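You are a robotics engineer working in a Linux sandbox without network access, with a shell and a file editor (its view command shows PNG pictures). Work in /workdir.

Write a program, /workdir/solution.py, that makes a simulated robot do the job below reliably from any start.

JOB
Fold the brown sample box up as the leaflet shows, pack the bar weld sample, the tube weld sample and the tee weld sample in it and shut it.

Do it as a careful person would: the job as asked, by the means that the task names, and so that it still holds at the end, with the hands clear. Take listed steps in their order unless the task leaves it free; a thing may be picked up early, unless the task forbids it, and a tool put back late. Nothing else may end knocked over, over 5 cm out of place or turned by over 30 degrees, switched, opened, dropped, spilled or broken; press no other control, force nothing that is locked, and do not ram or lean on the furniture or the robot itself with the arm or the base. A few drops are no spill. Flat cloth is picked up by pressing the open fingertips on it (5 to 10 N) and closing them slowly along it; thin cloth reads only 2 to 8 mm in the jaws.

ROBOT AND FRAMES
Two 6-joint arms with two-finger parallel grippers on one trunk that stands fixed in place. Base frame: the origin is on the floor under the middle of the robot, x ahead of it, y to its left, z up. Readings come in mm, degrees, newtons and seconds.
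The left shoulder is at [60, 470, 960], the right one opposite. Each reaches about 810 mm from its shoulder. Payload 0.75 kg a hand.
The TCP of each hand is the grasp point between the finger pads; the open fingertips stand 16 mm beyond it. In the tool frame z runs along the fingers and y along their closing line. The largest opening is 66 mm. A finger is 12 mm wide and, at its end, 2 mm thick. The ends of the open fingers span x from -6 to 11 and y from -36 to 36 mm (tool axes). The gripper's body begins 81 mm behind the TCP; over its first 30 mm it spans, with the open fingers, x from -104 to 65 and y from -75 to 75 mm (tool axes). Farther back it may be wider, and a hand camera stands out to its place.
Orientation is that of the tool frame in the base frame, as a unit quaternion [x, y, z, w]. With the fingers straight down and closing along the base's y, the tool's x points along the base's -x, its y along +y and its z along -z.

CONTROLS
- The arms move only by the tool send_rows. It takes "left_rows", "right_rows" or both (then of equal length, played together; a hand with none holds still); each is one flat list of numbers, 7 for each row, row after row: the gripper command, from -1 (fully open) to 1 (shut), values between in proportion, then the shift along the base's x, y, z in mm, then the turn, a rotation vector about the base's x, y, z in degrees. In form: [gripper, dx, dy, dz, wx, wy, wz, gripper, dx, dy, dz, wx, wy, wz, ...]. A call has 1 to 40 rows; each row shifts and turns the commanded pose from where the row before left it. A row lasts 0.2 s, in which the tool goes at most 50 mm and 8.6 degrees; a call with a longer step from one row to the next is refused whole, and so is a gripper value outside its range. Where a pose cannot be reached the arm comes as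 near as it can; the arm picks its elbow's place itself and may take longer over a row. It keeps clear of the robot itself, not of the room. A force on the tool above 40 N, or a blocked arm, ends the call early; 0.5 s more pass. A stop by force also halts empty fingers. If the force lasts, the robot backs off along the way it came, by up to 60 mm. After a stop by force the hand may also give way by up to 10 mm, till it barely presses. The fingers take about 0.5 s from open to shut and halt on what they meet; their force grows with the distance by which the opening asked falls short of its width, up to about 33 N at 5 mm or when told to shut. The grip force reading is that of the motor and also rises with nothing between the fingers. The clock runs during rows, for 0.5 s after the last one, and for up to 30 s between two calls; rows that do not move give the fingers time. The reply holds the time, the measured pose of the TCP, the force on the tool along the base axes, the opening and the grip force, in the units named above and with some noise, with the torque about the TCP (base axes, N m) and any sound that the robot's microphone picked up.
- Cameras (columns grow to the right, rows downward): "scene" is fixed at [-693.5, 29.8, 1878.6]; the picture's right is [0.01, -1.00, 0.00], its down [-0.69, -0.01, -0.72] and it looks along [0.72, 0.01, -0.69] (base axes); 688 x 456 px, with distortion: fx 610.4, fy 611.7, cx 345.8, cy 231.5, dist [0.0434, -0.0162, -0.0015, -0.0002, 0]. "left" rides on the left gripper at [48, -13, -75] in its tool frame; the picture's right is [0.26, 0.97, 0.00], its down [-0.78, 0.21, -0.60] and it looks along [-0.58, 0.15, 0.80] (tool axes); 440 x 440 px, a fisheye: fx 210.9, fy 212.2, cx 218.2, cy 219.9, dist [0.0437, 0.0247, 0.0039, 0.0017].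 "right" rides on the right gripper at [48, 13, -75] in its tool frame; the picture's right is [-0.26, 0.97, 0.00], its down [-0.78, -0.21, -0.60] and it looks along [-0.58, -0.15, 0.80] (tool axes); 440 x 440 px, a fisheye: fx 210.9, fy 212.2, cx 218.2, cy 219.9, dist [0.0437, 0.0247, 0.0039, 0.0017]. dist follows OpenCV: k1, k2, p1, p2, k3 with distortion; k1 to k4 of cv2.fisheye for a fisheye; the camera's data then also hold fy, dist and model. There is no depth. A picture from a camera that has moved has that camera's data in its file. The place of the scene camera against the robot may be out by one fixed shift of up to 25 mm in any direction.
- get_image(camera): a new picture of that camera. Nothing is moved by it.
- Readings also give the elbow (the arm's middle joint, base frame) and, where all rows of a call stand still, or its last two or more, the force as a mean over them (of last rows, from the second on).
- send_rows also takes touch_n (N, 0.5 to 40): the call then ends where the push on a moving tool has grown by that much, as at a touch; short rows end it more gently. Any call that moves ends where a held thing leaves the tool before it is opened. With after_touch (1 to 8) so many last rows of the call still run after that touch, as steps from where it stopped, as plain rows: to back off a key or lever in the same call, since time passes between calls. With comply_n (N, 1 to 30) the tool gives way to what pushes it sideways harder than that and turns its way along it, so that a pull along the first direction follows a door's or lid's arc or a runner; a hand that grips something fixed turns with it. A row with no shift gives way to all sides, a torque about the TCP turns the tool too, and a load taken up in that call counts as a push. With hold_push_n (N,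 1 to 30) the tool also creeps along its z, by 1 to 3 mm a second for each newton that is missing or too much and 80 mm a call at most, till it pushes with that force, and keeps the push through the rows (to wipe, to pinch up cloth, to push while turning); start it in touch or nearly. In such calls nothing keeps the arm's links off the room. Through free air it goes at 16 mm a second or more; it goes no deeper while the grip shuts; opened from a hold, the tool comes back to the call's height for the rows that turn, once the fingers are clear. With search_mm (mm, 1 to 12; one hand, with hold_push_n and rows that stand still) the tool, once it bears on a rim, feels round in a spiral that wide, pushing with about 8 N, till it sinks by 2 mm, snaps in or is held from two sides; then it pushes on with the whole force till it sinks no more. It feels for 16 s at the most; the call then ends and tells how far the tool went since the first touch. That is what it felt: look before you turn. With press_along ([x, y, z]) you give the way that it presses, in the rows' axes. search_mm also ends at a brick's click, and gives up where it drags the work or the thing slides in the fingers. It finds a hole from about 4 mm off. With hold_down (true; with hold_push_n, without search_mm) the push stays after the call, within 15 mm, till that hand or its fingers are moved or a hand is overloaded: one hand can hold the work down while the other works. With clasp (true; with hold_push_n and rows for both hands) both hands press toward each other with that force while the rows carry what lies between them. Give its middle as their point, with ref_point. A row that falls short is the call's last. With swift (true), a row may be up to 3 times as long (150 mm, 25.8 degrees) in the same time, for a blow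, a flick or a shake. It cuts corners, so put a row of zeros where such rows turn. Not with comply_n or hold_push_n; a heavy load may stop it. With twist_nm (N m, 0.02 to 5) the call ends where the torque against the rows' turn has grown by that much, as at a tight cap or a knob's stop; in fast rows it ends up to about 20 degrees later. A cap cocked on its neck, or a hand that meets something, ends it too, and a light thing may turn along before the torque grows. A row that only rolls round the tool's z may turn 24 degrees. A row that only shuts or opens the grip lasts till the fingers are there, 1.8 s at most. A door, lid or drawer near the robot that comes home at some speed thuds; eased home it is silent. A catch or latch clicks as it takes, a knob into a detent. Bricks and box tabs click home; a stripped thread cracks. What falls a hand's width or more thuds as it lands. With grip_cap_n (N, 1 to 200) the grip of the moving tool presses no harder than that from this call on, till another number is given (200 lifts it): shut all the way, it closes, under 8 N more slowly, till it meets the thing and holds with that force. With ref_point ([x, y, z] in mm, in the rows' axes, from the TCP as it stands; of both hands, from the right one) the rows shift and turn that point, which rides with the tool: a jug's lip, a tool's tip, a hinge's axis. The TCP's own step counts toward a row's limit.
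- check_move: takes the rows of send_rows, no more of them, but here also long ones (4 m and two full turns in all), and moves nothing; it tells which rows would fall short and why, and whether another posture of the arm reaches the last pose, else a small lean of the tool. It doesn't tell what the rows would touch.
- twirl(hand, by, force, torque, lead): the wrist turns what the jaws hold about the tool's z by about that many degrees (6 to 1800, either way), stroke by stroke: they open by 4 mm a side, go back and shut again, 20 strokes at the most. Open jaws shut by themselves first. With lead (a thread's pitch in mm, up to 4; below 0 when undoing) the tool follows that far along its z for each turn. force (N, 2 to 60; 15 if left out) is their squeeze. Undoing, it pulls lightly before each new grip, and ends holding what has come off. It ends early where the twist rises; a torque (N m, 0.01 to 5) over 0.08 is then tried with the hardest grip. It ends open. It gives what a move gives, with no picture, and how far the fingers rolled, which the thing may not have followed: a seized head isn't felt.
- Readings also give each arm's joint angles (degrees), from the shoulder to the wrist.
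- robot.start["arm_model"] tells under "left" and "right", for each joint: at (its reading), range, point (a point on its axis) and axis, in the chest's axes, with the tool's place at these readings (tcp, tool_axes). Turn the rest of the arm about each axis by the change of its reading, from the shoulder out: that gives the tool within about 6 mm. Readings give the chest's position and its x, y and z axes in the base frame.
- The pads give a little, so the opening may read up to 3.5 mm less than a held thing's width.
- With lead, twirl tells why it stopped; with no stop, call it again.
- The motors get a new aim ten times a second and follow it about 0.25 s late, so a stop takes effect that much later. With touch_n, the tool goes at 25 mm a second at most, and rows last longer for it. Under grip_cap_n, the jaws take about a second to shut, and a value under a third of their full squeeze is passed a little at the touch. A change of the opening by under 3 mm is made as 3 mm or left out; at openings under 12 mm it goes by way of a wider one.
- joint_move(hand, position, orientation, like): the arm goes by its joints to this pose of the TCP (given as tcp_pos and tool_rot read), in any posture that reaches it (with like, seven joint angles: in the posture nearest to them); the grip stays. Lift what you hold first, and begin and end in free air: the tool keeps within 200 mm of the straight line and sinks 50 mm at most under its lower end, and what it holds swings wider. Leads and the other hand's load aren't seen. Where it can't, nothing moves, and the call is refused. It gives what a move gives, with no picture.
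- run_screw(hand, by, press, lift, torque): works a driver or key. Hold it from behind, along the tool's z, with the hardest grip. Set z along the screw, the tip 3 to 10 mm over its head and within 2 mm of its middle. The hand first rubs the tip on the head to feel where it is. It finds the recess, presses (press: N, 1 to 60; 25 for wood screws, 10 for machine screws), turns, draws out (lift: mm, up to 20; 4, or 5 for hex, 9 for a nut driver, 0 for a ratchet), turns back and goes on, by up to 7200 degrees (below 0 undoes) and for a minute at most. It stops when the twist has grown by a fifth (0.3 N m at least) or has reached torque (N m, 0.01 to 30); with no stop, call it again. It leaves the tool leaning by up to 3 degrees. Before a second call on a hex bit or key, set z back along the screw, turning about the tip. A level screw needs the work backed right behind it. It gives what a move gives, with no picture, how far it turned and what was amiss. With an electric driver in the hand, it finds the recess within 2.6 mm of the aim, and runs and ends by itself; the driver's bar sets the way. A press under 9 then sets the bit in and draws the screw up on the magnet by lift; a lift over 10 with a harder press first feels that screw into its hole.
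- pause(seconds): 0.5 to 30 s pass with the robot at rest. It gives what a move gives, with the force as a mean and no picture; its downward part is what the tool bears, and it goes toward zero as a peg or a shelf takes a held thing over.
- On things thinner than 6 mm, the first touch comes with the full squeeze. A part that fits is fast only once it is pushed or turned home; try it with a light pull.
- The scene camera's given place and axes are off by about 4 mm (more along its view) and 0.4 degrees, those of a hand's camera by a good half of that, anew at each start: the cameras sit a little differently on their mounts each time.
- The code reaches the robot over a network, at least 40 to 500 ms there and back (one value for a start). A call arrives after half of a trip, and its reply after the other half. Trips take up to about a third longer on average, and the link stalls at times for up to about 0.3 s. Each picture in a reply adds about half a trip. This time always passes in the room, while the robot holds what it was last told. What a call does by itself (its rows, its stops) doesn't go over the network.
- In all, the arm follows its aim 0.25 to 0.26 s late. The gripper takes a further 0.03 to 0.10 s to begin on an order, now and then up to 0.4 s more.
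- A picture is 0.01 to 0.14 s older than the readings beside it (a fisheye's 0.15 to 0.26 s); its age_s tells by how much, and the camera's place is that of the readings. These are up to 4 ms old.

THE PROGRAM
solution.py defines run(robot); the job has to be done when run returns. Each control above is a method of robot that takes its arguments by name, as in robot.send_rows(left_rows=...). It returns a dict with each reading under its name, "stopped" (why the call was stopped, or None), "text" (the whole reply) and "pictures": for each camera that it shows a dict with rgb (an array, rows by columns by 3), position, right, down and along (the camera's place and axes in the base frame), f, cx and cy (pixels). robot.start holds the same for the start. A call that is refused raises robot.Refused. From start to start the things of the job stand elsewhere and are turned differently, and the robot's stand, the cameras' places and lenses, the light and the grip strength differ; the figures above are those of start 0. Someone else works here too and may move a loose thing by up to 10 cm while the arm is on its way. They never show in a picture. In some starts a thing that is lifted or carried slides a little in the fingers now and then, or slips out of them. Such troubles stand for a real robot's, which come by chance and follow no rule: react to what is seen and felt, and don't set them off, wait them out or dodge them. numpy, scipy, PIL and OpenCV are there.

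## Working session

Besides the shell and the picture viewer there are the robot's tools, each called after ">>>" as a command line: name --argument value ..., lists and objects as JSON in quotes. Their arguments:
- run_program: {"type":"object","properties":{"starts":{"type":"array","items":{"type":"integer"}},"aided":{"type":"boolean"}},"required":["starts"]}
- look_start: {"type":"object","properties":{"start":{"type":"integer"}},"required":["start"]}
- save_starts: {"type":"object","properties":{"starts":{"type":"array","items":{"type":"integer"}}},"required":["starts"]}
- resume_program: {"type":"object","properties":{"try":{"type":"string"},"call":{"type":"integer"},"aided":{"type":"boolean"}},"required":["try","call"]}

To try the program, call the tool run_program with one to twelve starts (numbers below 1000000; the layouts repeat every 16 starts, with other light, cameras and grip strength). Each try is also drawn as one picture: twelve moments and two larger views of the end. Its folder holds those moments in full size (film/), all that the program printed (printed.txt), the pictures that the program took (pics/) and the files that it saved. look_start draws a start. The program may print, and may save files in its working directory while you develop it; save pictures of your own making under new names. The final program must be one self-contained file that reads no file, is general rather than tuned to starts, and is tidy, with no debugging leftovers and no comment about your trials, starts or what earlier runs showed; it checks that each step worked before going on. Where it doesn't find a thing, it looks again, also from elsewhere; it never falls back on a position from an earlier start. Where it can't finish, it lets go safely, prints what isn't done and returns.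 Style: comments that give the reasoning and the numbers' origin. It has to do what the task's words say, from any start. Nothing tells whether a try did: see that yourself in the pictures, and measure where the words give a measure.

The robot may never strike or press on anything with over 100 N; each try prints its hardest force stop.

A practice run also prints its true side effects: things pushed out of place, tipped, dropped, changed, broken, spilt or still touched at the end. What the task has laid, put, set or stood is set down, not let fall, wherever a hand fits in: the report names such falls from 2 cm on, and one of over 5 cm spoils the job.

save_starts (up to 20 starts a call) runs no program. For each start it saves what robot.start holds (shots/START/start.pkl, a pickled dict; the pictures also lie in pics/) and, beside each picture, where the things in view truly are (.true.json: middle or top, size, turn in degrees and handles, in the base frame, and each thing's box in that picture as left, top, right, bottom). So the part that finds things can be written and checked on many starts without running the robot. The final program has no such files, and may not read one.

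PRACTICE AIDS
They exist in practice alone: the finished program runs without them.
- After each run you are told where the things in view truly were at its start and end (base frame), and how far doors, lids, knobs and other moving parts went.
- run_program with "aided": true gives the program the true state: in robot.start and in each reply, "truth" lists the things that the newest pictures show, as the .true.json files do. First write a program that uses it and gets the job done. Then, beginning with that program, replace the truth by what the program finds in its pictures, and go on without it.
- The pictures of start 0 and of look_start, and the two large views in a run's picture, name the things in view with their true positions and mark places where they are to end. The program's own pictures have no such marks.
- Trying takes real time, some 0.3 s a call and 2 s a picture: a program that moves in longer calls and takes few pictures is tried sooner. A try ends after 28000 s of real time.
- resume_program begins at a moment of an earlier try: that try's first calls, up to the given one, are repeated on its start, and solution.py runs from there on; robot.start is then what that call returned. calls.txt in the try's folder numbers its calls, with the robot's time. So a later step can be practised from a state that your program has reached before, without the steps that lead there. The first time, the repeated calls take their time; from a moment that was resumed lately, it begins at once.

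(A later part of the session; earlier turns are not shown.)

>>> run_program --starts '[13,4,2]' --aided true

```text
start 13: the program ran to its end; ended at 11 s after 7 calls; force stops 0; side effects: none; picture: runs/049_start13/film.png
truly, at the start (base frame, mm): brown sample box middle [397.0, -6.0, 741.0], turned -5.0 degrees; bar weld sample middle [304.0, -328.0, 748.0], turned 88.0 degrees; brown sample box inside top [397.0, -5.0, 743.0], turned -5.0 degrees; tube weld sample middle [341.0, -233.0, 750.0], turned 131.0 degrees; tee weld sample middle [527.0, -316.0, 750.0], turned -174.0 degrees; brown sample box left side middle [282.0, 4.0, 741.0], turned to 0.0 degrees (shut 90.0, open 0.0); brown sample box left back ear middle [291.0, 108.0, 741.0], turned to 0.0 degrees (shut 90.0, open 0.0); brown sample box left front ear middle [273.0, -104.0, 741.0], turned to -0.0 degrees (shut 90.0, open 0.0); brown sample box back wall middle [406.0, 99.0, 741.0], turned to -0.0 degrees (shut 90.0, open 0.0); brown sample box front wall middle [388.0, -112.0, 741.0], turned to -0.0 degrees (shut 90.0, open 0.0); brown sample box wall top middle [386.0, -139.0, 741.0], turned to -0.0 degrees (shut 90.0, open 0.0); brown sample box inner wall middle [384.0, -166.0, 741.0], turned to 0.0 degrees (shut 90.0, open 0.0); brown sample box left lid wing middle [310.0, 211.0, 741.0], turned to 0.0 degrees (shut 90.0, open 0.0); brown sample box right side middle [512.0, -16.0, 741.0], turned to 0.0 degrees (shut 90.0, open 0.0); brown sample box lid middle [414.0, 199.0, 741.0], turned to 0.0 degrees (shut 90.0, open 0.0); brown sample box right back ear middle [521.0, 89.0, 741.0], turned to 0.0 degrees (shut 90.0, open 0.0)
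truly, at the end (base frame, mm): brown sample box middle [397.0, -6.0, 741.0], turned -5.0 degrees; bar weld sample middle [304.0, -328.0, 748.0], turned 88.0 degrees; brown sample box inside top [397.0, -5.0, 743.0], turned -5.0 degrees; tube weld sample middle [341.0, -233.0, 750.0], turned 131.0 degrees; tee weld sample middle [527.0, -316.0, 750.0], turned -174.0 degrees; brown sample box lid flap middle [423.0, 295.0, 741.0], turned to 0.0 degrees (shut 90.0, open 0.0)
truly, parts that move: brown sample box left side turns from 90 (shut) to 0 (open) degrees: 0 at the start, 0 to 0 on the way, 0 at the end; brown sample box left back ear turns from 90 (shut) to 0 (open) degrees: 0 at the start, 0 to 0 on the way, 0 at the end; brown sample box left front ear turns from 90 (shut) to 0 (open) degrees: -0 at the start, -0 to -0 on the way, -0 at the end; brown sample box back wall turns from 90 (shut) to 0 (open) degrees: -0 at the start, -0 to -0 on the way, -0 at the end; brown sample box front wall turns from 90 (shut) to 0 (open) degrees: -0 at the start, -0 to -0 on the way, -0 at the end; brown sample box wall top turns from 90 (shut) to 0 (open) degrees: -0 at the start, -0 to -0 on the way, -0 at the end; brown sample box inner wall turns from 90 (shut) to 0 (open) degrees: 0 at the start, 0 to 0 on the way, 0 at the end; brown sample box left lid wing turns from 90 (shut) to 0 (open) degrees: 0 at the start, 0 to 0 on the way, 0 at the end
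Stopped: the left arm would fall short. Not done: fold up the left side; fold up the right side; turn in the left back ear; turn in the right back ear; turn in the left front ear; turn in the right front ear; fold up the inner wall; fold up the front wall; roll the inner wall over and latch it; fold up the left wing; fold up the right wing; fold up the flap; fold up the back wall; pack the three weld samples; shut the lid.

start 4: the program ran to its end; ended at 555 s after 252 calls; force stops 1, the hardest at 40 N; side effects: none; picture: runs/049_start4/film.png
truly, at the start (base frame, mm): brown sample box middle [380.0, 250.0, 741.0], turned 71.0 degrees; bar weld sample middle [409.0, -130.0, 748.0], turned 116.0 degrees; brown sample box inside top [378.0, 250.0, 743.0], turned 71.0 degrees; tube weld sample middle [552.0, -5.0, 750.0], turned -60.0 degrees; tee weld sample middle [602.0, -158.0, 750.0], turned -4.0 degrees; brown sample box left side middle [343.0, 140.0, 741.0], turned to 0.0 degrees (shut 90.0, open 0.0); brown sample box back wall middle [280.0, 284.0, 741.0], turned to -0.0 degrees (shut 90.0, open 0.0); brown sample box front wall middle [480.0, 215.0, 741.0], turned to -0.0 degrees (shut 90.0, open 0.0); brown sample box left back ear middle [243.0, 174.0, 741.0], turned to 0.0 degrees (shut 90.0, open 0.0); brown sample box left front ear middle [444.0, 106.0, 741.0], turned to -0.0 degrees (shut 90.0, open 0.0); brown sample box wall top middle [506.0, 207.0, 741.0], turned to -0.0 degrees (shut 90.0, open 0.0); brown sample box right side middle [417.0, 359.0, 741.0], turned to 0.0 degrees (shut 90.0, open 0.0); brown sample box inner wall middle [531.0, 198.0, 741.0], turned to 0.0 degrees (shut 90.0, open 0.0);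 brown sample box right back ear middle [318.0, 393.0, 741.0], turned to 0.0 degrees (shut 90.0, open 0.0); brown sample box right front ear middle [519.0, 324.0, 741.0], turned to -0.0 degrees (shut 90.0, open 0.0); brown sample box lid middle [185.0, 316.0, 741.0], turned to 0.0 degrees (shut 90.0, open 0.0)
truly, at the end (base frame, mm): brown sample box middle [402.0, 132.0, 742.0], turned -179.0 degrees; bar weld sample middle [549.0, -127.0, 748.0], turned 84.0 degrees; brown sample box inside top [402.0, 130.0, 743.0], turned -179.0 degrees; tube weld sample middle [552.0, -6.0, 750.0], turned -60.0 degrees; brown sample box lid middle [406.0, -75.0, 741.0], turned to 0.5 degrees (shut 90.0, open 0.0); brown sample box lid flap middle [408.0, -171.0, 742.0], turned to 1.0 degrees (shut 90.0, open 0.0); brown sample box right lid wing middle [301.0, -80.0, 742.0], turned to 0.1 degrees (shut 90.0, open 0.0); brown sample box left lid wing middle [512.0, -76.0, 742.0], turned to 0.3 degrees (shut 90.0, open 0.0); brown sample box back wall middle [404.0, 26.0, 742.0], turned to -0.7 degrees (shut 90.0, open 0.0); brown sample box right back ear middle [335.0, 49.0, 770.0], turned to 84.4 degrees (shut 90.0, open 0.0); brown sample box left back ear middle [474.0, 53.0, 771.0], turned to 85.7 degrees (shut 90.0, open 0.0); brown sample box right side middle [307.0, 130.0, 766.0], turned to 81.4 degrees (shut 90.0, open 0.0); brown sample box left side middle [499.0, 134.0, 765.0], turned to 78.2 degrees (shut 90.0, open 0.0); brown sample box right front ear middle [304.0, 237.0, 765.0], turned to -0.9 degrees (shut 90.0, open 0.0); brown sample box front wall middle [400.0, 237.0, 742.0], turned to 0.6 degrees (shut 90.0, open 0.0); brown sample box left front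 ear middle [496.0, 241.0, 765.0], turned to 1.3 degrees (shut 90.0, open 0.0)
truly, parts that move: brown sample box left side turns from 90 (shut) to 0 (open) degrees: 0 at the start, 0 to 138.8 on the way, 78.2 at the end; brown sample box back wall turns from 90 (shut) to 0 (open) degrees: -0 at the start, -1 to 0.2 on the way, -0.7 at the end; brown sample box front wall turns from 90 (shut) to 0 (open) degrees: -0 at the start, -0.1 to 0.7 on the way, 0.6 at the end; brown sample box left back ear turns from 90 (shut) to 0 (open) degrees: 0 at the start, -6.4 to 147.6 on the way, 85.7 at the end; brown sample box left front ear turns from 90 (shut) to 0 (open) degrees: -0 at the start, -6.2 to 3.3 on the way, 1.3 at the end; brown sample box wall top turns from 90 (shut) to 0 (open) degrees: -0 at the start, -0.6 to -0 on the way, -0.5 at the end; brown sample box right side turns from 90 (shut) to 0 (open) degrees: 0 at the start, 0 to 137.6 on the way, 81.4 at the end; brown sample box inner wall turns from 90 (shut) to 0 (open) degrees: 0 at the start, 0 to 0.7 on the way, 0.4 at the end
To fold up the right side: stopped in row 6 (left hand): the force on the tool passed its limit at 40 N (the readings are from after the stop); the commanded pose is now the measured one; looking again.

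start 2: the program ran to its end; ended at 207 s after 91 calls; force stops 0; side effects: none; picture: runs/049_start2/film.png
truly, at the start (base frame, mm): brown sample box middle [468.0, 6.0, 741.0], turned -8.0 degrees; bar weld sample middle [605.0, -251.0, 748.0], turned 0.0 degrees; brown sample box inside top [468.0, 8.0, 743.0], turned -8.0 degrees; tube weld sample middle [627.0, -157.0, 750.0], turned -109.0 degrees; tee weld sample middle [462.0, -240.0, 750.0], turned -28.0 degrees; brown sample box left back ear middle [368.0, 126.0, 741.0], turned to 0.0 degrees (shut 90.0, open 0.0); brown sample box left side middle [353.0, 22.0, 741.0], turned to 0.0 degrees (shut 90.0, open 0.0); brown sample box back wall middle [482.0, 111.0, 741.0], turned to -0.0 degrees (shut 90.0, open 0.0); brown sample box left lid wing middle [391.0, 228.0, 741.0], turned to 0.0 degrees (shut 90.0, open 0.0); brown sample box left front ear middle [339.0, -85.0, 741.0], turned to -0.0 degrees (shut 90.0, open 0.0); brown sample box lid middle [495.0, 211.0, 741.0], turned to 0.0 degrees (shut 90.0, open 0.0); brown sample box front wall middle [454.0, -98.0, 741.0], turned to -0.0 degrees (shut 90.0, open 0.0); brown sample box wall top middle [450.0, -126.0, 741.0], turned to -0.0 degrees (shut 90.0, open 0.0); brown sample box right back ear middle [596.0, 95.0, 741.0], turned to 0.0 degrees (shut 90.0, open 0.0); brown sample box right side middle [583.0, -9.0, 741.0], turned to 0.0 degrees (shut 90.0, open 0.0); brown sample box inner wall middle [447.0, -152.0, 741.0], turned to 0.0 degrees (shut 90.0, open 0.0)
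truly, at the end (base frame, mm): brown sample box middle [386.0, 17.0, 742.0], turned -1.0 degrees; bar weld sample middle [605.0, -251.0, 748.0], turned 0.0 degrees; brown sample box inside top [386.0, 19.0, 743.0], turned -1.0 degrees; tube weld sample middle [627.0, -157.0, 750.0], turned -109.0 degrees; tee weld sample middle [462.0, -240.0, 750.0], turned -28.0 degrees; brown sample box lid flap middle [392.0, 319.0, 742.0], turned to 0.4 degrees (shut 90.0, open 0.0); brown sample box left lid wing middle [285.0, 228.0, 742.0], turned to 0.2 degrees (shut 90.0, open 0.0)
truly, parts that move: brown sample box left back ear turns from 90 (shut) to 0 (open) degrees: 0 at the start, 0 to 0.1 on the way, 0.1 at the end; brown sample box left side turns from 90 (shut) to 0 (open) degrees: 0 at the start, 0 to 50 on the way, 20.1 at the end; brown sample box back wall turns from 90 (shut) to 0 (open) degrees: -0 at the start, -0 to 0.2 on the way, -0 at the end; brown sample box left lid wing turns from 90 (shut) to 0 (open) degrees: 0 at the start, 0 to 0.2 on the way, 0.2 at the end; brown sample box left front ear turns from 90 (shut) to 0 (open) degrees: -0 at the start, -0 to 0.2 on the way, 0.2 at the end; brown sample box lid turns from 90 (shut) to 0 (open) degrees: 0 at the start, -0.2 to 0 on the way, 0 at the end; brown sample box front wall turns from 90 (shut) to 0 (open) degrees: -0 at the start, -0 to 0.1 on the way, 0 at the end; brown sample box wall top turns from 90 (shut) to 0 (open) degrees: -0 at the start, -0 to -0 on the way, 0 at the end
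To fold up the left side: the box could not be brought within reach; looking again.
To fold up the left side: the box could not be brought within reach; looking again.
To fold up the left side: the box could not be brought within reach; looking again.
To fold up the left side: the box could not be brought within reach; looking again.
To fold up the left side: the box could not be brought within reach; looking again.
To fold up the left side: the box could not be brought within reach; looking again.
Stopped: it did not work in 7 tries. Not done: fold up the left side; fold up the right side; turn in the left back ear; turn in the right back ear; turn in the left front ear; turn in the right front ear; fold up the inner wall; fold up the front wall; roll the inner wall over and latch it; fold up the left wing; fold up the right wing; fold up the flap; fold up the back wall; pack the three weld samples; shut the lid.
```

```bash
cd /workdir && ./o 049 | head -150; wc -l src/*; cat tweak.py; cat cfg.txt
```

```text
== 049_start13
! 1 Stopped: the left arm would fall short. Not done: fold up the left side; fold up the right side; turn in the left back ear; turn in the right back ear; turn in the left front ear; turn in the right front ear; fold up the inner wall; fold up the front wall; roll the inner wall over and latch it; fold up the left wing; fold up the right wing; fold up the flap; fold up the back wall; pack the three weld samples; shut the lid.
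end 7 11s cpu0 ls=0 lbe=0 lfe=-0 bw=-0 fw=-0 wt=-0 iw=0 lw=0 rs=0 lid=0 rbe=0 rfe=-0 flap=0
== 049_start2
survey 38 @468,6,-8 e-1,3,1 ls=0(-0) h737.5 1.0,0.1,0.3,-0.8,1.6,3.4 1.0,0.6,-0.2,-2.1,-0.8,-0.2 ['500,314,173,134,13', '609,-244,176,71,51', '629,-153,77,96,34', '465,-229,123,83,54'] ['bar605,-251,0', 'tub627,-157,-109', 'tee462,-240,-28']
[38] 109s ls#1
  move l 468,10,-7 > 393,25,-7
  look 50 @422,18,-2 e-1,3,0 ls=0(-0)
  move l 421,21,-2 > 391,21,-2
  look 61 @403,19,0 e-1,2,1 ls=0(-0)
  look 78 @386,17,-1 e-1,2,1 ls=20(-1)
[78] 188s ls#2
! 78 To fold up the left side: the box could not be brought within reach; looking again.
  look 80 @386,17,-1 e-2,2,1 ls=20(-2)
[80] 190s ls#3
! 80 To fold up the left side: the box could not be brought within reach; looking again.
  look 82 @386,17,-1 e-1,2,1 ls=20(-2)
[82] 193s ls#4
! 82 To fold up the left side: the box could not be brought within reach; looking again.
  look 84 @386,17,-1 e-1,2,1 ls=20(-2)
[84] 195s ls#5
! 84 To fold up the left side: the box could not be brought within reach; looking again.
  look 86 @386,17,-1 e-2,2,1 ls=20(-1)
[86] 198s ls#6
! 86 To fold up the left side: the box could not be brought within reach; looking again.
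  look 88 @386,17,-1 e-2,2,1 ls=20(-1)
[88] 200s ls#7
! 88 To fold up the left side: the box could not be brought within reach; looking again.
  look 90 @386,17,-1 e-2,2,1 ls=20(-2)
! 90 Stopped: it did not work in 7 tries. Not done: fold up the left side; fold up the right side; turn in the left back ear; turn in the right back ear; turn in the left front ear; turn in the right front ear; fold up the inner wall; fold up the front wall; roll the inner wall over and latch it; fold up the left wing; fold up the right wing; fold up the flap; fold up the back wall; pack the three weld samples; shut the lid.
end 91 207s cpu7 lbe=0 ls=20 bw=-0 lw=0 lfe=0 lid=0 fw=0 wt=0 rbe=0 rs=0 iw=0 rfe=0 flap=0 rw=0
== 049_start4
survey 36 @380,250,71 e3,1,0 ls=0(-0) h740.8 0.4,-0.2,0.3,0.4,0.0,4.3 0.3,-0.3,-0.4,0.5,-0.7,5.1 ['556,-3,121,127,24', '588,-111,179,65,17'] ['bar409,-130,116', 'tub552,-5,-60', 'tee602,-158,-4']
[36] 95s ls#1
  look 47 @386,257,71 e4,0,0 ls=0(+5)
[47] 116s ls#2
  look 60 @391,265,70 e4,1,0 ls=0(+1)
[60] 137s ls#3
  look 73 @394,272,71 e3,1,0 ls=0(+17)
[73] 159s ls#4
  look 88 @399,282,71 e4,1,1 ls=1(+14)
[88] 188s ls#5
  look 103 @405,291,71 e3,1,1 ls=7(+10)
[103] 218s ls#6
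  look 118 @408,297,71 e4,0,1 ls=23(+1)
[118] 247s ls#7
  unexplained 131 (55,)
  unexplained 131 (150,)
  look 133 @411,306,70 e4,1,0 ls=82(+1)
[133] 284s rs#1
  move l 411,310,70 > 381,175,100
  look 144 @383,176,99 e3,-2,1 rs=1(-1)
  152 stopped in row 6 (left hand): the force on the tool passed its limit at 40 N (th
! 152 To fold up the right side: stopped in row 6 (left hand): the force on the tool passed its limit at 40 N (the readings are from after the stop); the commanded pose is now the measured one; looking again.
  look 157 @386,165,98 e4,-2,0 rs=10(+2)
[157] 333s rs#2
  look 172 @388,162,98 e3,-2,-0 rs=26(+1)
[172] 363s rs#3
  unexplained 185 (55,)
  unexplained 185 (150,)
  look 187 @393,135,95 e9,6,-0 rs=74(+7)
[187] 398s rs#4
  look 200 @397,120,93 e10,1,-0 rs=80(+10)
[200] 427s lbe#1
  look 220 @396,121,93 e5,-0,-0 lbe=86(-5)
[220] 474s rbe#1
  move l 396,126,93 > 411,141,183
  look 232 @409,135,179 e-1,-3,1 rbe=-1(-1)
  look 252 @402,132,-179 e-2,-3,1 rbe=84(+0)
stop
end 252 554s cpu13 ls=78 bw=-1 fw=1 lbe=86 lfe=1 wt=-0 rs=81 iw=0 rbe=84 rfe=-1 lid=0 lw=0 rw=0 flap=1
  137 src/1_geometry.py
  185 src/2_arm.py
  141 src/3_box.py
  290 src/4_vision.py
  159 src/5_bench.py
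  167 src/6_planner.py
  636 src/7_steps.py
  261 src/8_job.py
 1976 total
sol.STOP=lambda step: isinstance(step,TurnEar) and 'front' in step.namecat: cfg.txt: No such file or directory
```

```bash
cd /workdir && cat src/1_geometry* src/2_arm* src/3_box*
```

```text
"""Fold the mailer box, pack the three weld samples in it and shut it.

The hand cameras follow a hinged model of the blank; the same fit calibrates
the arms.  Before every step the program looks, checks that a hand can do the
step where the box lies, and slides the box elsewhere if none can.  Folded card
springs back, so each crease is bent well past the angle that it has to keep.

Units are mm, degrees, newtons and seconds.  The box frame has its origin on
the bench under the middle of the box floor, y toward the lid and z up.
"""
import itertools
import re
from collections import namedtuple

import cv2
import numpy as np
from scipy import ndimage
from scipy.spatial.transform import Rotation

X, Y, Z = np.eye(3)
NO_FORCE = np.zeros(3)
SIDES = ("left", "right")


class Setback(Exception):
    """A step did not go as planned; it may be tried again."""


class GiveUp(Exception):
    """The job cannot be finished."""


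# ---------------------------------------------------------------- geometry

def vec(*values):
    return np.array(values, float)


def sin(angle):
    return np.sin(np.radians(angle))


def cos(angle):
    return np.cos(np.radians(angle))


def atan2(y, x):
    return np.degrees(np.arctan2(y, x))


def wrap(angle):
    return (angle + 180) % 360 - 180


def norm(v):
    return np.sqrt(np.einsum("...i,...i", v, v))


def unit(v):
    return v / (norm(v)[..., None] + 1e-12)


def steps(count):
    """Fractions of a way, without its start and with its end."""
    count = max(1, int(np.ceil(count)))
    return np.arange(1, count + 1) / count


def turn(axis, angle):
    """Matrix of a turn about a unit axis; an array of angles gives a stack."""
    x, y, z = axis
    cross = np.array([[0, -z, y], [z, 0, -x], [-y, x, 0]])
    angle = np.asarray(angle, float)[..., None, None]
    return np.eye(3) + sin(angle) * cross + (1 - cos(angle)) * (cross @ cross)


def turn_by(rotation_vector):
    return turn(unit(rotation_vector), norm(rotation_vector))


def rotation_vector(matrix):
    return Rotation.from_matrix(matrix).as_rotvec(degrees=True)


def tool_axes(along, closing):
    """Tool orientation with the fingers along one way, closing along another."""
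    z = unit(along)
    y = unit(closing - z * (closing @ z))
    return np.column_stack([np.cross(y, z), y, z])


# Links as in robot.start["arm_model"].  The upper arm is bent by KINK.  Joints
# are heading, shoulder, elbow, roll, pitch and spin, for both arms alike.
SHOULDER = {"left": vec(60, 470, 960), "right": vec(60, -470, 960)}
UPPER_ARM, FOREARM, HAND, KINK = 305.85, 300.0, 200.0, 11.23
TIP = vec(2, 0, 16)  # middle of the fingertips in the tool frame

# The joints' ranges less 5 degrees for their offsets.  Elbow and pitch also
# stay away from straight, where rows fall short or the forearm whips round.
JOINT_LOW = vec(-170, -60, 41, -168, 14, -168)
JOINT_HIGH = vec(170, 66, 160, 168, 120, 168)
MM_PER_DEGREE = vec(5, 4, 1.7, 2, 3, 2)  # shift of the work that uses a degree up


def forward(side, q):
    """Tip, tool axes, and each joint's axis and place for joint angles q."""
    heading = turn(Z, q[0])
    shoulder = SHOULDER[side]
    elbow = shoulder + UPPER_ARM * heading @ vec(sin(q[1] + KINK), 0, cos(q[1] + KINK))
    forearm = heading @ turn(Y, q[1] + q[2])
    wrist = elbow + FOREARM * forearm[:, 2]
    rolled = forearm @ turn(Z, q[3])
    tool = rolled @ turn(Y, q[4]) @ turn(Z, q[5])
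    axes = np.array([Z, heading[:, 1], heading[:, 1], forearm[:, 2], rolled[:, 1], tool[:, 2]])
    places = np.array([shoulder, shoulder, elbow, wrist, wrist, wrist])
    return wrist + tool @ (TIP + HAND * Z), tool, axes, places


def inverse(side, tip, tool):
    """Joint angles, elbow up, for a tip pose or a stack of them."""
    wrist = tip - tool @ (TIP + HAND * Z) - SHOULDER[side]
    out, up, far = norm(wrist[..., :2]), wrist[..., 2], norm(wrist)
    inner = (UPPER_ARM ** 2 + far ** 2 - FOREARM ** 2) / (2 * UPPER_ARM * far)
    upper = atan2(out, up) - np.degrees(np.arccos(np.clip(inner, -1, 1)))
    fore = atan2(out - UPPER_ARM * sin(upper), up - UPPER_ARM * cos(upper))
    heading = atan2(wrist[..., 1], wrist[..., 0])
    local = np.swapaxes(turn(Z, heading) @ turn(Y, fore), -1, -2) @ tool
    return np.stack([heading, upper - KINK, fore - upper + KINK,
                     atan2(local[..., 1, 2], local[..., 0, 2]),
                     np.degrees(np.arccos(np.clip(local[..., 2, 2], -1, 1))),
                     atan2(local[..., 2, 1], -local[..., 2, 0])], -1)


def joint_margin(q):
    """Roughly how many mm the work may shift before a joint runs out."""
    return (np.minimum(q - JOINT_LOW, JOINT_HIGH - q) * MM_PER_DEGREE).min(-1)


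# -------------------------------------------------------------------- arms

OPEN = 66
FULL_GRIP = 200  # as grip_cap_n, this lifts the cap

# Where the fingertips are to be, their opening, and the force they are to exert.
Pose = namedtuple("Pose", "tip tool gap push", defaults=(OPEN, NO_FORCE))

# The joints are springs with friction.  Fitted to commands and readings, in
# degrees: the lag from friction, its growth and the sag per N m of the arm's
# own weight, and the give per N m of a push.
LAG = vec(0.28, 0, 0.15, 0.22, 0.05, 0.3)
LAG_PER_NM = vec(0, 0.09, 0.06, 0, 0.1, 0)
SAG_PER_NM = vec(0, 0.11, 0.17, 0, 0.06, 0)
GIVE_PER_NM = vec(0.72, 0.24, 0.26, 1.15, 1.04, 2.9)


def own_weight(tool, axes, places):
    """Torque in N m that the links (about 0.8 kg each) put on each joint."""
    shoulder, _, elbow, wrist = places[:4]
    links = ((2, shoulder + 0.68 * (elbow - shoulder), 0.8), (3, (elbow + wrist) / 2, 0.85),
             (6, wrist + tool @ vec(-10, 0, 100), 0.8))
    torque = np.zeros(6)
    for carriers, centre, mass in links:
        lever = np.cross(axes[:carriers], centre - places[:carriers])
        torque[:carriers] -= lever[:, 2] * 9.81e-3 * mass
    return torque


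class Link:
    """The robot's calls, with the latest readings and a count of clicks heard."""

    def __init__(self, robot):
        self.robot, self.readings, self.clicks = robot, robot.start, 0

    def move(self, name, **arguments):
        try:
            self.readings = getattr(self.robot, name)(**arguments)
        except self.robot.Refused as refusal:
            raise Setback(f"{name} was refused: {refusal}") from None
        for line in self.readings["text"].splitlines():
            if line.startswith("heard"):
                self.clicks += line.count("click")
        return self.readings

    def wait(self, seconds):
        self.move("pause", seconds=seconds)


class Arm:
    """One arm, moved in true coordinates.

    The force readings are mostly friction, so pushes are not felt for: each
    joint is told to go as far past its aim as the push will bend it back.
    """

    def __init__(self, link, side):
        self.link, self.side = link, side
        self.offsets = np.zeros(6)  # true less read joint angles; the tracker sets them
        self.lead = np.zeros(6)     # the way each joint last moved, -1 to 1
        self.bias = np.zeros(6)     # what trim() has added to the commands
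        self.gap, self.push, self.cap = OPEN, NO_FORCE, FULL_GRIP
        self.lose_command()

    def reading(self):
        tool = Rotation.from_quat(self.link.readings[self.side + "_tool_rot"]).as_matrix()
        return vec(*self.link.readings[self.side + "_tcp_pos"]), tool

    def joints(self):
        tcp, tool = self.reading()
        return inverse(self.side, tcp + tool @ TIP, tool) + self.offsets

    def opening(self):
        return self.link.readings[self.side + "_finger_gap"]

    def force(self):
        return norm(vec(*self.link.readings[self.side + "_wrist_force"]))

    def aimed(self):
        return Pose(*forward(self.side, self.aim)[:2], self.gap, self.push)

    def lose_command(self):
        """Rows add up from the commanded pose, which is now only roughly known."""
        self.command, self.aim, self.adrift = self.reading(), self.joints(), True
        self.push = NO_FORCE

    def regain_command(self):
        """A joint move, to be made in free air, sets the commanded pose outright."""
        if self.adrift:
            tcp, tool = self.reading()
            self.link.move("joint_move", hand=self.side, position=tcp.tolist(),
                           orientation=Rotation.from_matrix(tool).as_quat().tolist(),
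                           like=list(self.link.readings[self.side + "_joint angles"]))
            self.command, self.aim, self.adrift = (tcp, tool), self.joints(), False

    def order(self, q, firm=False):
        """The opening and TCP pose to command so that the joints truly come to q."""
        tip, tool, axes, places = forward(self.side, q)
        weight = own_weight(tool, axes, places)
        bend = np.cross(axes, tip - places) @ self.push / 1000 * GIVE_PER_NM
        # Friction opposes the last motion, or the push when that is meant to be firm.
        self.lead = np.clip(10 * bend if firm else self.lead + 10 * (q - self.aim), -1, 1)
        self.aim = q
        told = (q - self.offsets + self.bias + bend - SAG_PER_NM * weight
                + self.lead * (LAG + LAG_PER_NM * abs(weight)))
        tip, tool = forward(self.side, told)[:2]
        return self.gap, tip - tool @ TIP, tool

    def trace(self, poses, pace=25, least=1, firm=False):
        """Orders along straight lines: pace mm and 6 degrees a row, least rows a pose."""
        orders = []
        for pose in poses:
            start = self.aimed()
            swing = rotation_vector(pose.tool @ start.tool.T)
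            gap = start.gap or self.opening()
            for t in steps(max(least, norm(pose.tip - start.tip) / pace, norm(swing) / 6)):
                q = inverse(self.side, start.tip + (pose.tip - start.tip) * t,
                            turn_by(swing * t) @ start.tool)
                if joint_margin(q) < -20 or abs(q - self.aim).max() > 60:
                    self.lose_command()
                    raise Setback(f"the {self.side} arm would fall short")
                self.gap = pose.gap and gap + (pose.gap - gap) * t
                self.push = start.push + (pose.push - start.push) * t
                orders.append(self.order(q, firm))
        return orders

    def sweep(self, path):
        """Orders that run evenly by the joints through a list of joint angles."""
        orders = []
        for goal in path:
            start = self.aim
            marks = [forward(self.side, start + (goal - start) * t) for t in np.linspace(0, 1, 7)]
            rows = 6 * max(max(norm(b[0] - a[0]) / 45, norm(rotation_vector(b[1] @ a[1].T)) / 7.8)
                           for a, b in zip(marks, marks[1:]))
            orders += [self.order(start + (goal - start) * t) for t in steps(rows)]
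        return orders

    def rows(self, orders):
        """Rows for as many orders as fit in a call, and the order behind each row."""
        (tcp, tool), rows, owners = self.command, [], []
        for index, (gap, next_tcp, next_tool) in enumerate(orders):
            shift, swing = next_tcp - tcp, rotation_vector(next_tool @ tool.T)
            count = len(steps(max(norm(shift) / 49, norm(swing) / 8.5)))
            if len(owners) + count > 40:
                break
            rows += [1 - 2 * np.clip(gap / OPEN, 0, 1), *shift / count, *swing / count] * count
            owners += [index] * count
            tcp, tool = next_tcp, next_tool
        return [float(value) for value in rows], owners

    def send(self, orders, rest=0, cap=None):
        """Play orders, then stand still for rest rows; cap limits the squeeze."""
        orders = orders + orders[-1:] * rest
        options = {} if cap in (None, self.cap) else {"grip_cap_n": cap}
        self.cap = cap or self.cap
        restarts = 0
        while orders:
            rows, owners = self.rows(orders)
            reply = self.link.move("send_rows", **{self.side + "_rows": rows}, **options)
            options, stopped = {}, reply["stopped"]
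            if stopped and "left the tool" in stopped and restarts < 3:
                # Card that rolls or slides between the jaws counts as lost; go on.
                row = re.search(r"row (\d+)", stopped)
                orders = orders[owners[min(int(row[1]), len(owners)) - 1] if row else owners[-1]:]
                self.command, self.adrift, restarts = self.reading(), True, restarts + 1
            elif stopped or "out of reach" in reply["text"]:
                self.lose_command()
                raise Setback(stopped or f"the {self.side} arm fell short")
            else:
                self.command, orders = orders[owners[-1]][1:], orders[owners[-1] + 1:]

    def play(self, *poses, pace=25, least=1, firm=False, rest=0, cap=None):
        self.send(self.trace(poses, pace, least, firm), rest, cap)

    def trim(self, tolerance=0.8):
        """In free air, take out what the readings show to be left of the error."""
        for _ in range(2):
            joints = self.joints()
            if norm(forward(self.side, joints)[0] - self.aimed().tip) < tolerance:
                break
            self.bias = self.bias + 0.8 * (self.aim - joints)
            self.lead = np.clip(self.lead + 5 * (self.aim - joints), -1, 1)
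            self.send([self.order(self.aim)], rest=1)


# ----------------------------------------------------------------- the box

CARD = 3.0  # thickness; the hinges lie in its middle

# Panels of the flat blank, measured in pictures of it: name, parent, a point of
# the hinge, the way the panel extends from there, and its outline.  An angle is
# positive when the panel has been folded up and inward.
Panel = namedtuple("Panel", "name parent hinge outward outline")


def centred(name, parent, hinge_y, outward, right_half):
    half = np.array(right_half, float)
    return [Panel(name, parent, vec(0, hinge_y, CARD / 2), outward,
                  np.r_[half, half[::-1] * (-1, 1)])]


def paired(name, parent, hinge, outward, right_outline):
    outline = np.array(right_outline, float)
    return [Panel(f"{side} {name}", parent.format(side), vec(*hinge, CARD / 2) * (sign, 1, 1),
                  outward * (sign, 1, 1), (outline * (sign, 1))[::sign])
            for side, sign in (("right", 1), ("left", -1))]


PANELS = (
    centred("floor", None, 0, Y, [(91.5, 81.5), (91.5, -81.5)])
    + paired("side", "floor", (91.5, 0), X, [(91.5, 78.3), (140, 78.3), (140, -78.3), (91.5, -78.3)])
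    + paired("front ear", "{} side", (116, -78.3), -Y,
             [(94, -78.3), (138.5, -78.3), (137.7, -118), (129.5, -138.8), (94, -138.8)])
    + paired("back ear", "{} side", (116, 78.3), Y,
             [(94, 133.5), (129, 133.5), (137.7, 113), (138.5, 78.3), (94, 78.3)])
    + centred("front wall", "floor", -81.5, -Y, [(92, -81.5), (92, -129.6)])
    + centred("wall top", "front wall", -129.6, -Y, [(90, -129.6), (90, -136.5)])
    + centred("inner wall", "wall top", -136.5, -Y,
              [(87.5, -136.5), (87.5, -183), (69, -183), (67, -186), (35, -186), (33, -183)])
    + centred("back wall", "floor", 81.5, Y, [(92, 129.7), (92, 81.5)])
    + centred("lid", "back wall", 129.7, Y, [(87, 282), (87, 129.7)])
    + paired("wing", "lid", (87, 219), X,
             [(87, 276.5), (127, 260.5), (127, 179), (113.5, 154), (98.7, 138.2), (87, 133.5)])
    + centred("flap", "lid", 282, Y, [(72, 322.5), (82, 284)]))
PANEL = {panel.name: panel for panel in PANELS}
INDEX = {panel.name: index for index, panel in enumerate(PANELS)}
HINGES = [panel.name for panel in PANELS[1:]]
WIDTH = {panel.name: ((panel.outline - panel.hinge[:2]) @ panel.outward[:2]).max() for panel in PANELS}
CHART_ORIGIN = vec(-160, -200)


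def lineage(name):
    return lineage(PANEL[name].parent) + [name] if name else []


def chart_blank():
    """Which panel lies at each square mm of the flat blank; -1 for none."""
    chart = np.zeros((540, 320), np.uint8)
    for index, panel in enumerate(PANELS):
        cv2.fillPoly(chart, [np.round(panel.outline - CHART_ORIGIN).astype(np.int32)], index + 1)
    return chart.astype(int) - 1


def mark_edges(spacing, inset):
    """Points along the panels' outlines, with their outward normals and panels."""
    points, normals, owners = [], [], []
    for index, panel in enumerate(PANELS):
        for a, b in zip(panel.outline, np.roll(panel.outline, -1, 0)):
            length, along = norm(b - a), unit(b - a)
            if length > 12:
                for s in np.linspace(inset, length - inset, int(length / spacing) + 2):
                    points.append((*(a + along * s), CARD / 2))
                    normals.append((-along[1], along[0], 0))
                    owners.append(index)
    return np.array(points), np.array(normals), np.array(owners)


def mark_faces():
    """Points about 40 mm apart that stand for the whole card in collision checks."""
    points, _, owners = mark_edges(40, 0)
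    inner = np.array([(x, y, CARD / 2) for x in (-45, 0, 45) for y in (-40, 0, 40, 170, 210, 250)])
    points = np.r_[points, inner]
    owners = np.r_[owners, np.where(inner[:, 1] < 100, INDEX["floor"], INDEX["lid"])]
    kept = np.unique(np.round(points[:, :2] / 22), axis=0, return_index=True)[1]
    return points[kept], owners[kept]


CHART = chart_blank()
EDGE_POINTS, EDGE_NORMALS, EDGE_OWNERS = mark_edges(9, 3)
FACE_POINTS, FACE_OWNERS = mark_faces()
MOVED_BY = np.array([[hinge in lineage(panel.name) for hinge in HINGES] for panel in PANELS])

# Points where the card's outline shows from some eye.  along follows the edge,
# away leaves the card at right angles to the line of sight, and on_bench tells
# the edges that have no other panel behind them.
Outline = namedtuple("Outline", "points along away owners on_bench")


class Shape:
    """The blank with its creases at given angles, standing at a given place."""

    def __init__(self, angles, origin=np.zeros(3), yaw=0):
        self.axes, self.shifts = [turn(Z, yaw)], [origin]
        for panel in PANELS[1:]:
            axes, shift = self.axes[INDEX[panel.parent]], self.shifts[INDEX[panel.parent]]
            fold = turn((panel.outward[1], -panel.outward[0], 0), angles[panel.name])
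            self.axes.append(axes @ fold)
            self.shifts.append(shift + axes @ (panel.hinge - fold @ panel.hinge))
        self.axes, self.shifts = np.array(self.axes), np.array(self.shifts)

    def directions(self, flat, owners):
        return np.einsum("...ij,...j", self.axes[owners], flat)

    def points(self, flat, owners):
        return self.directions(flat, owners) + self.shifts[owners]

    def cloud(self):
        return self.points(FACE_POINTS, FACE_OWNERS)

    def crossings(self, eye, points):
        """For each sight line and panel, how far along it they cross (1 at the point)."""
        start = np.einsum("kji,kj->ki", self.axes, eye - self.shifts)
        way = np.einsum("kji,nj->nki", self.axes, points - eye)
        depth = (CARD / 2 - start[:, 2]) / np.where(abs(way[..., 2]) < 1e-6, 1e-6, way[..., 2])
        spot = start[:, :2] + depth[..., None] * way[..., :2] - CHART_ORIGIN + 0.5
        spot = np.clip(spot, 0, (319, 539)).astype(int)
        crossed = (CHART[spot[..., 1], spot[..., 0]] == np.arange(len(PANELS))) & (depth > 0)
        return np.where(crossed, depth, np.inf)

    def outline(self, eye):
        owners = EDGE_OWNERS
        middle, outward = self.points(EDGE_POINTS, owners), self.directions(EDGE_NORMALS, owners)
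        face = self.axes[owners, :, 2]
        # The cut edge has two rims; the outline is the one where exactly one of
        # the adjoining surfaces faces the eye.
        sight = middle - eye
        rim = -np.sign((sight * face).sum(1) * (sight * outward).sum(1))[:, None] * face
        points, along = middle + rim * CARD / 2, np.cross(outward, face)
        away = unit(np.cross(along, sight))
        away *= np.sign((away * (outward + rim)).sum(1))[:, None]
        # Look 0.012 rad (2.5 pixels) past the edge for other card.
        depth = self.crossings(eye, points + away * 0.012 * norm(sight)[:, None]).min(1)
        seen = (depth > 1 + 8 / norm(sight)) & (norm(np.cross(along, unit(sight))) > 0.3)
        return Outline(points[seen], along[seen], away[seen], owners[seen], np.isinf(depth[seen]))
```

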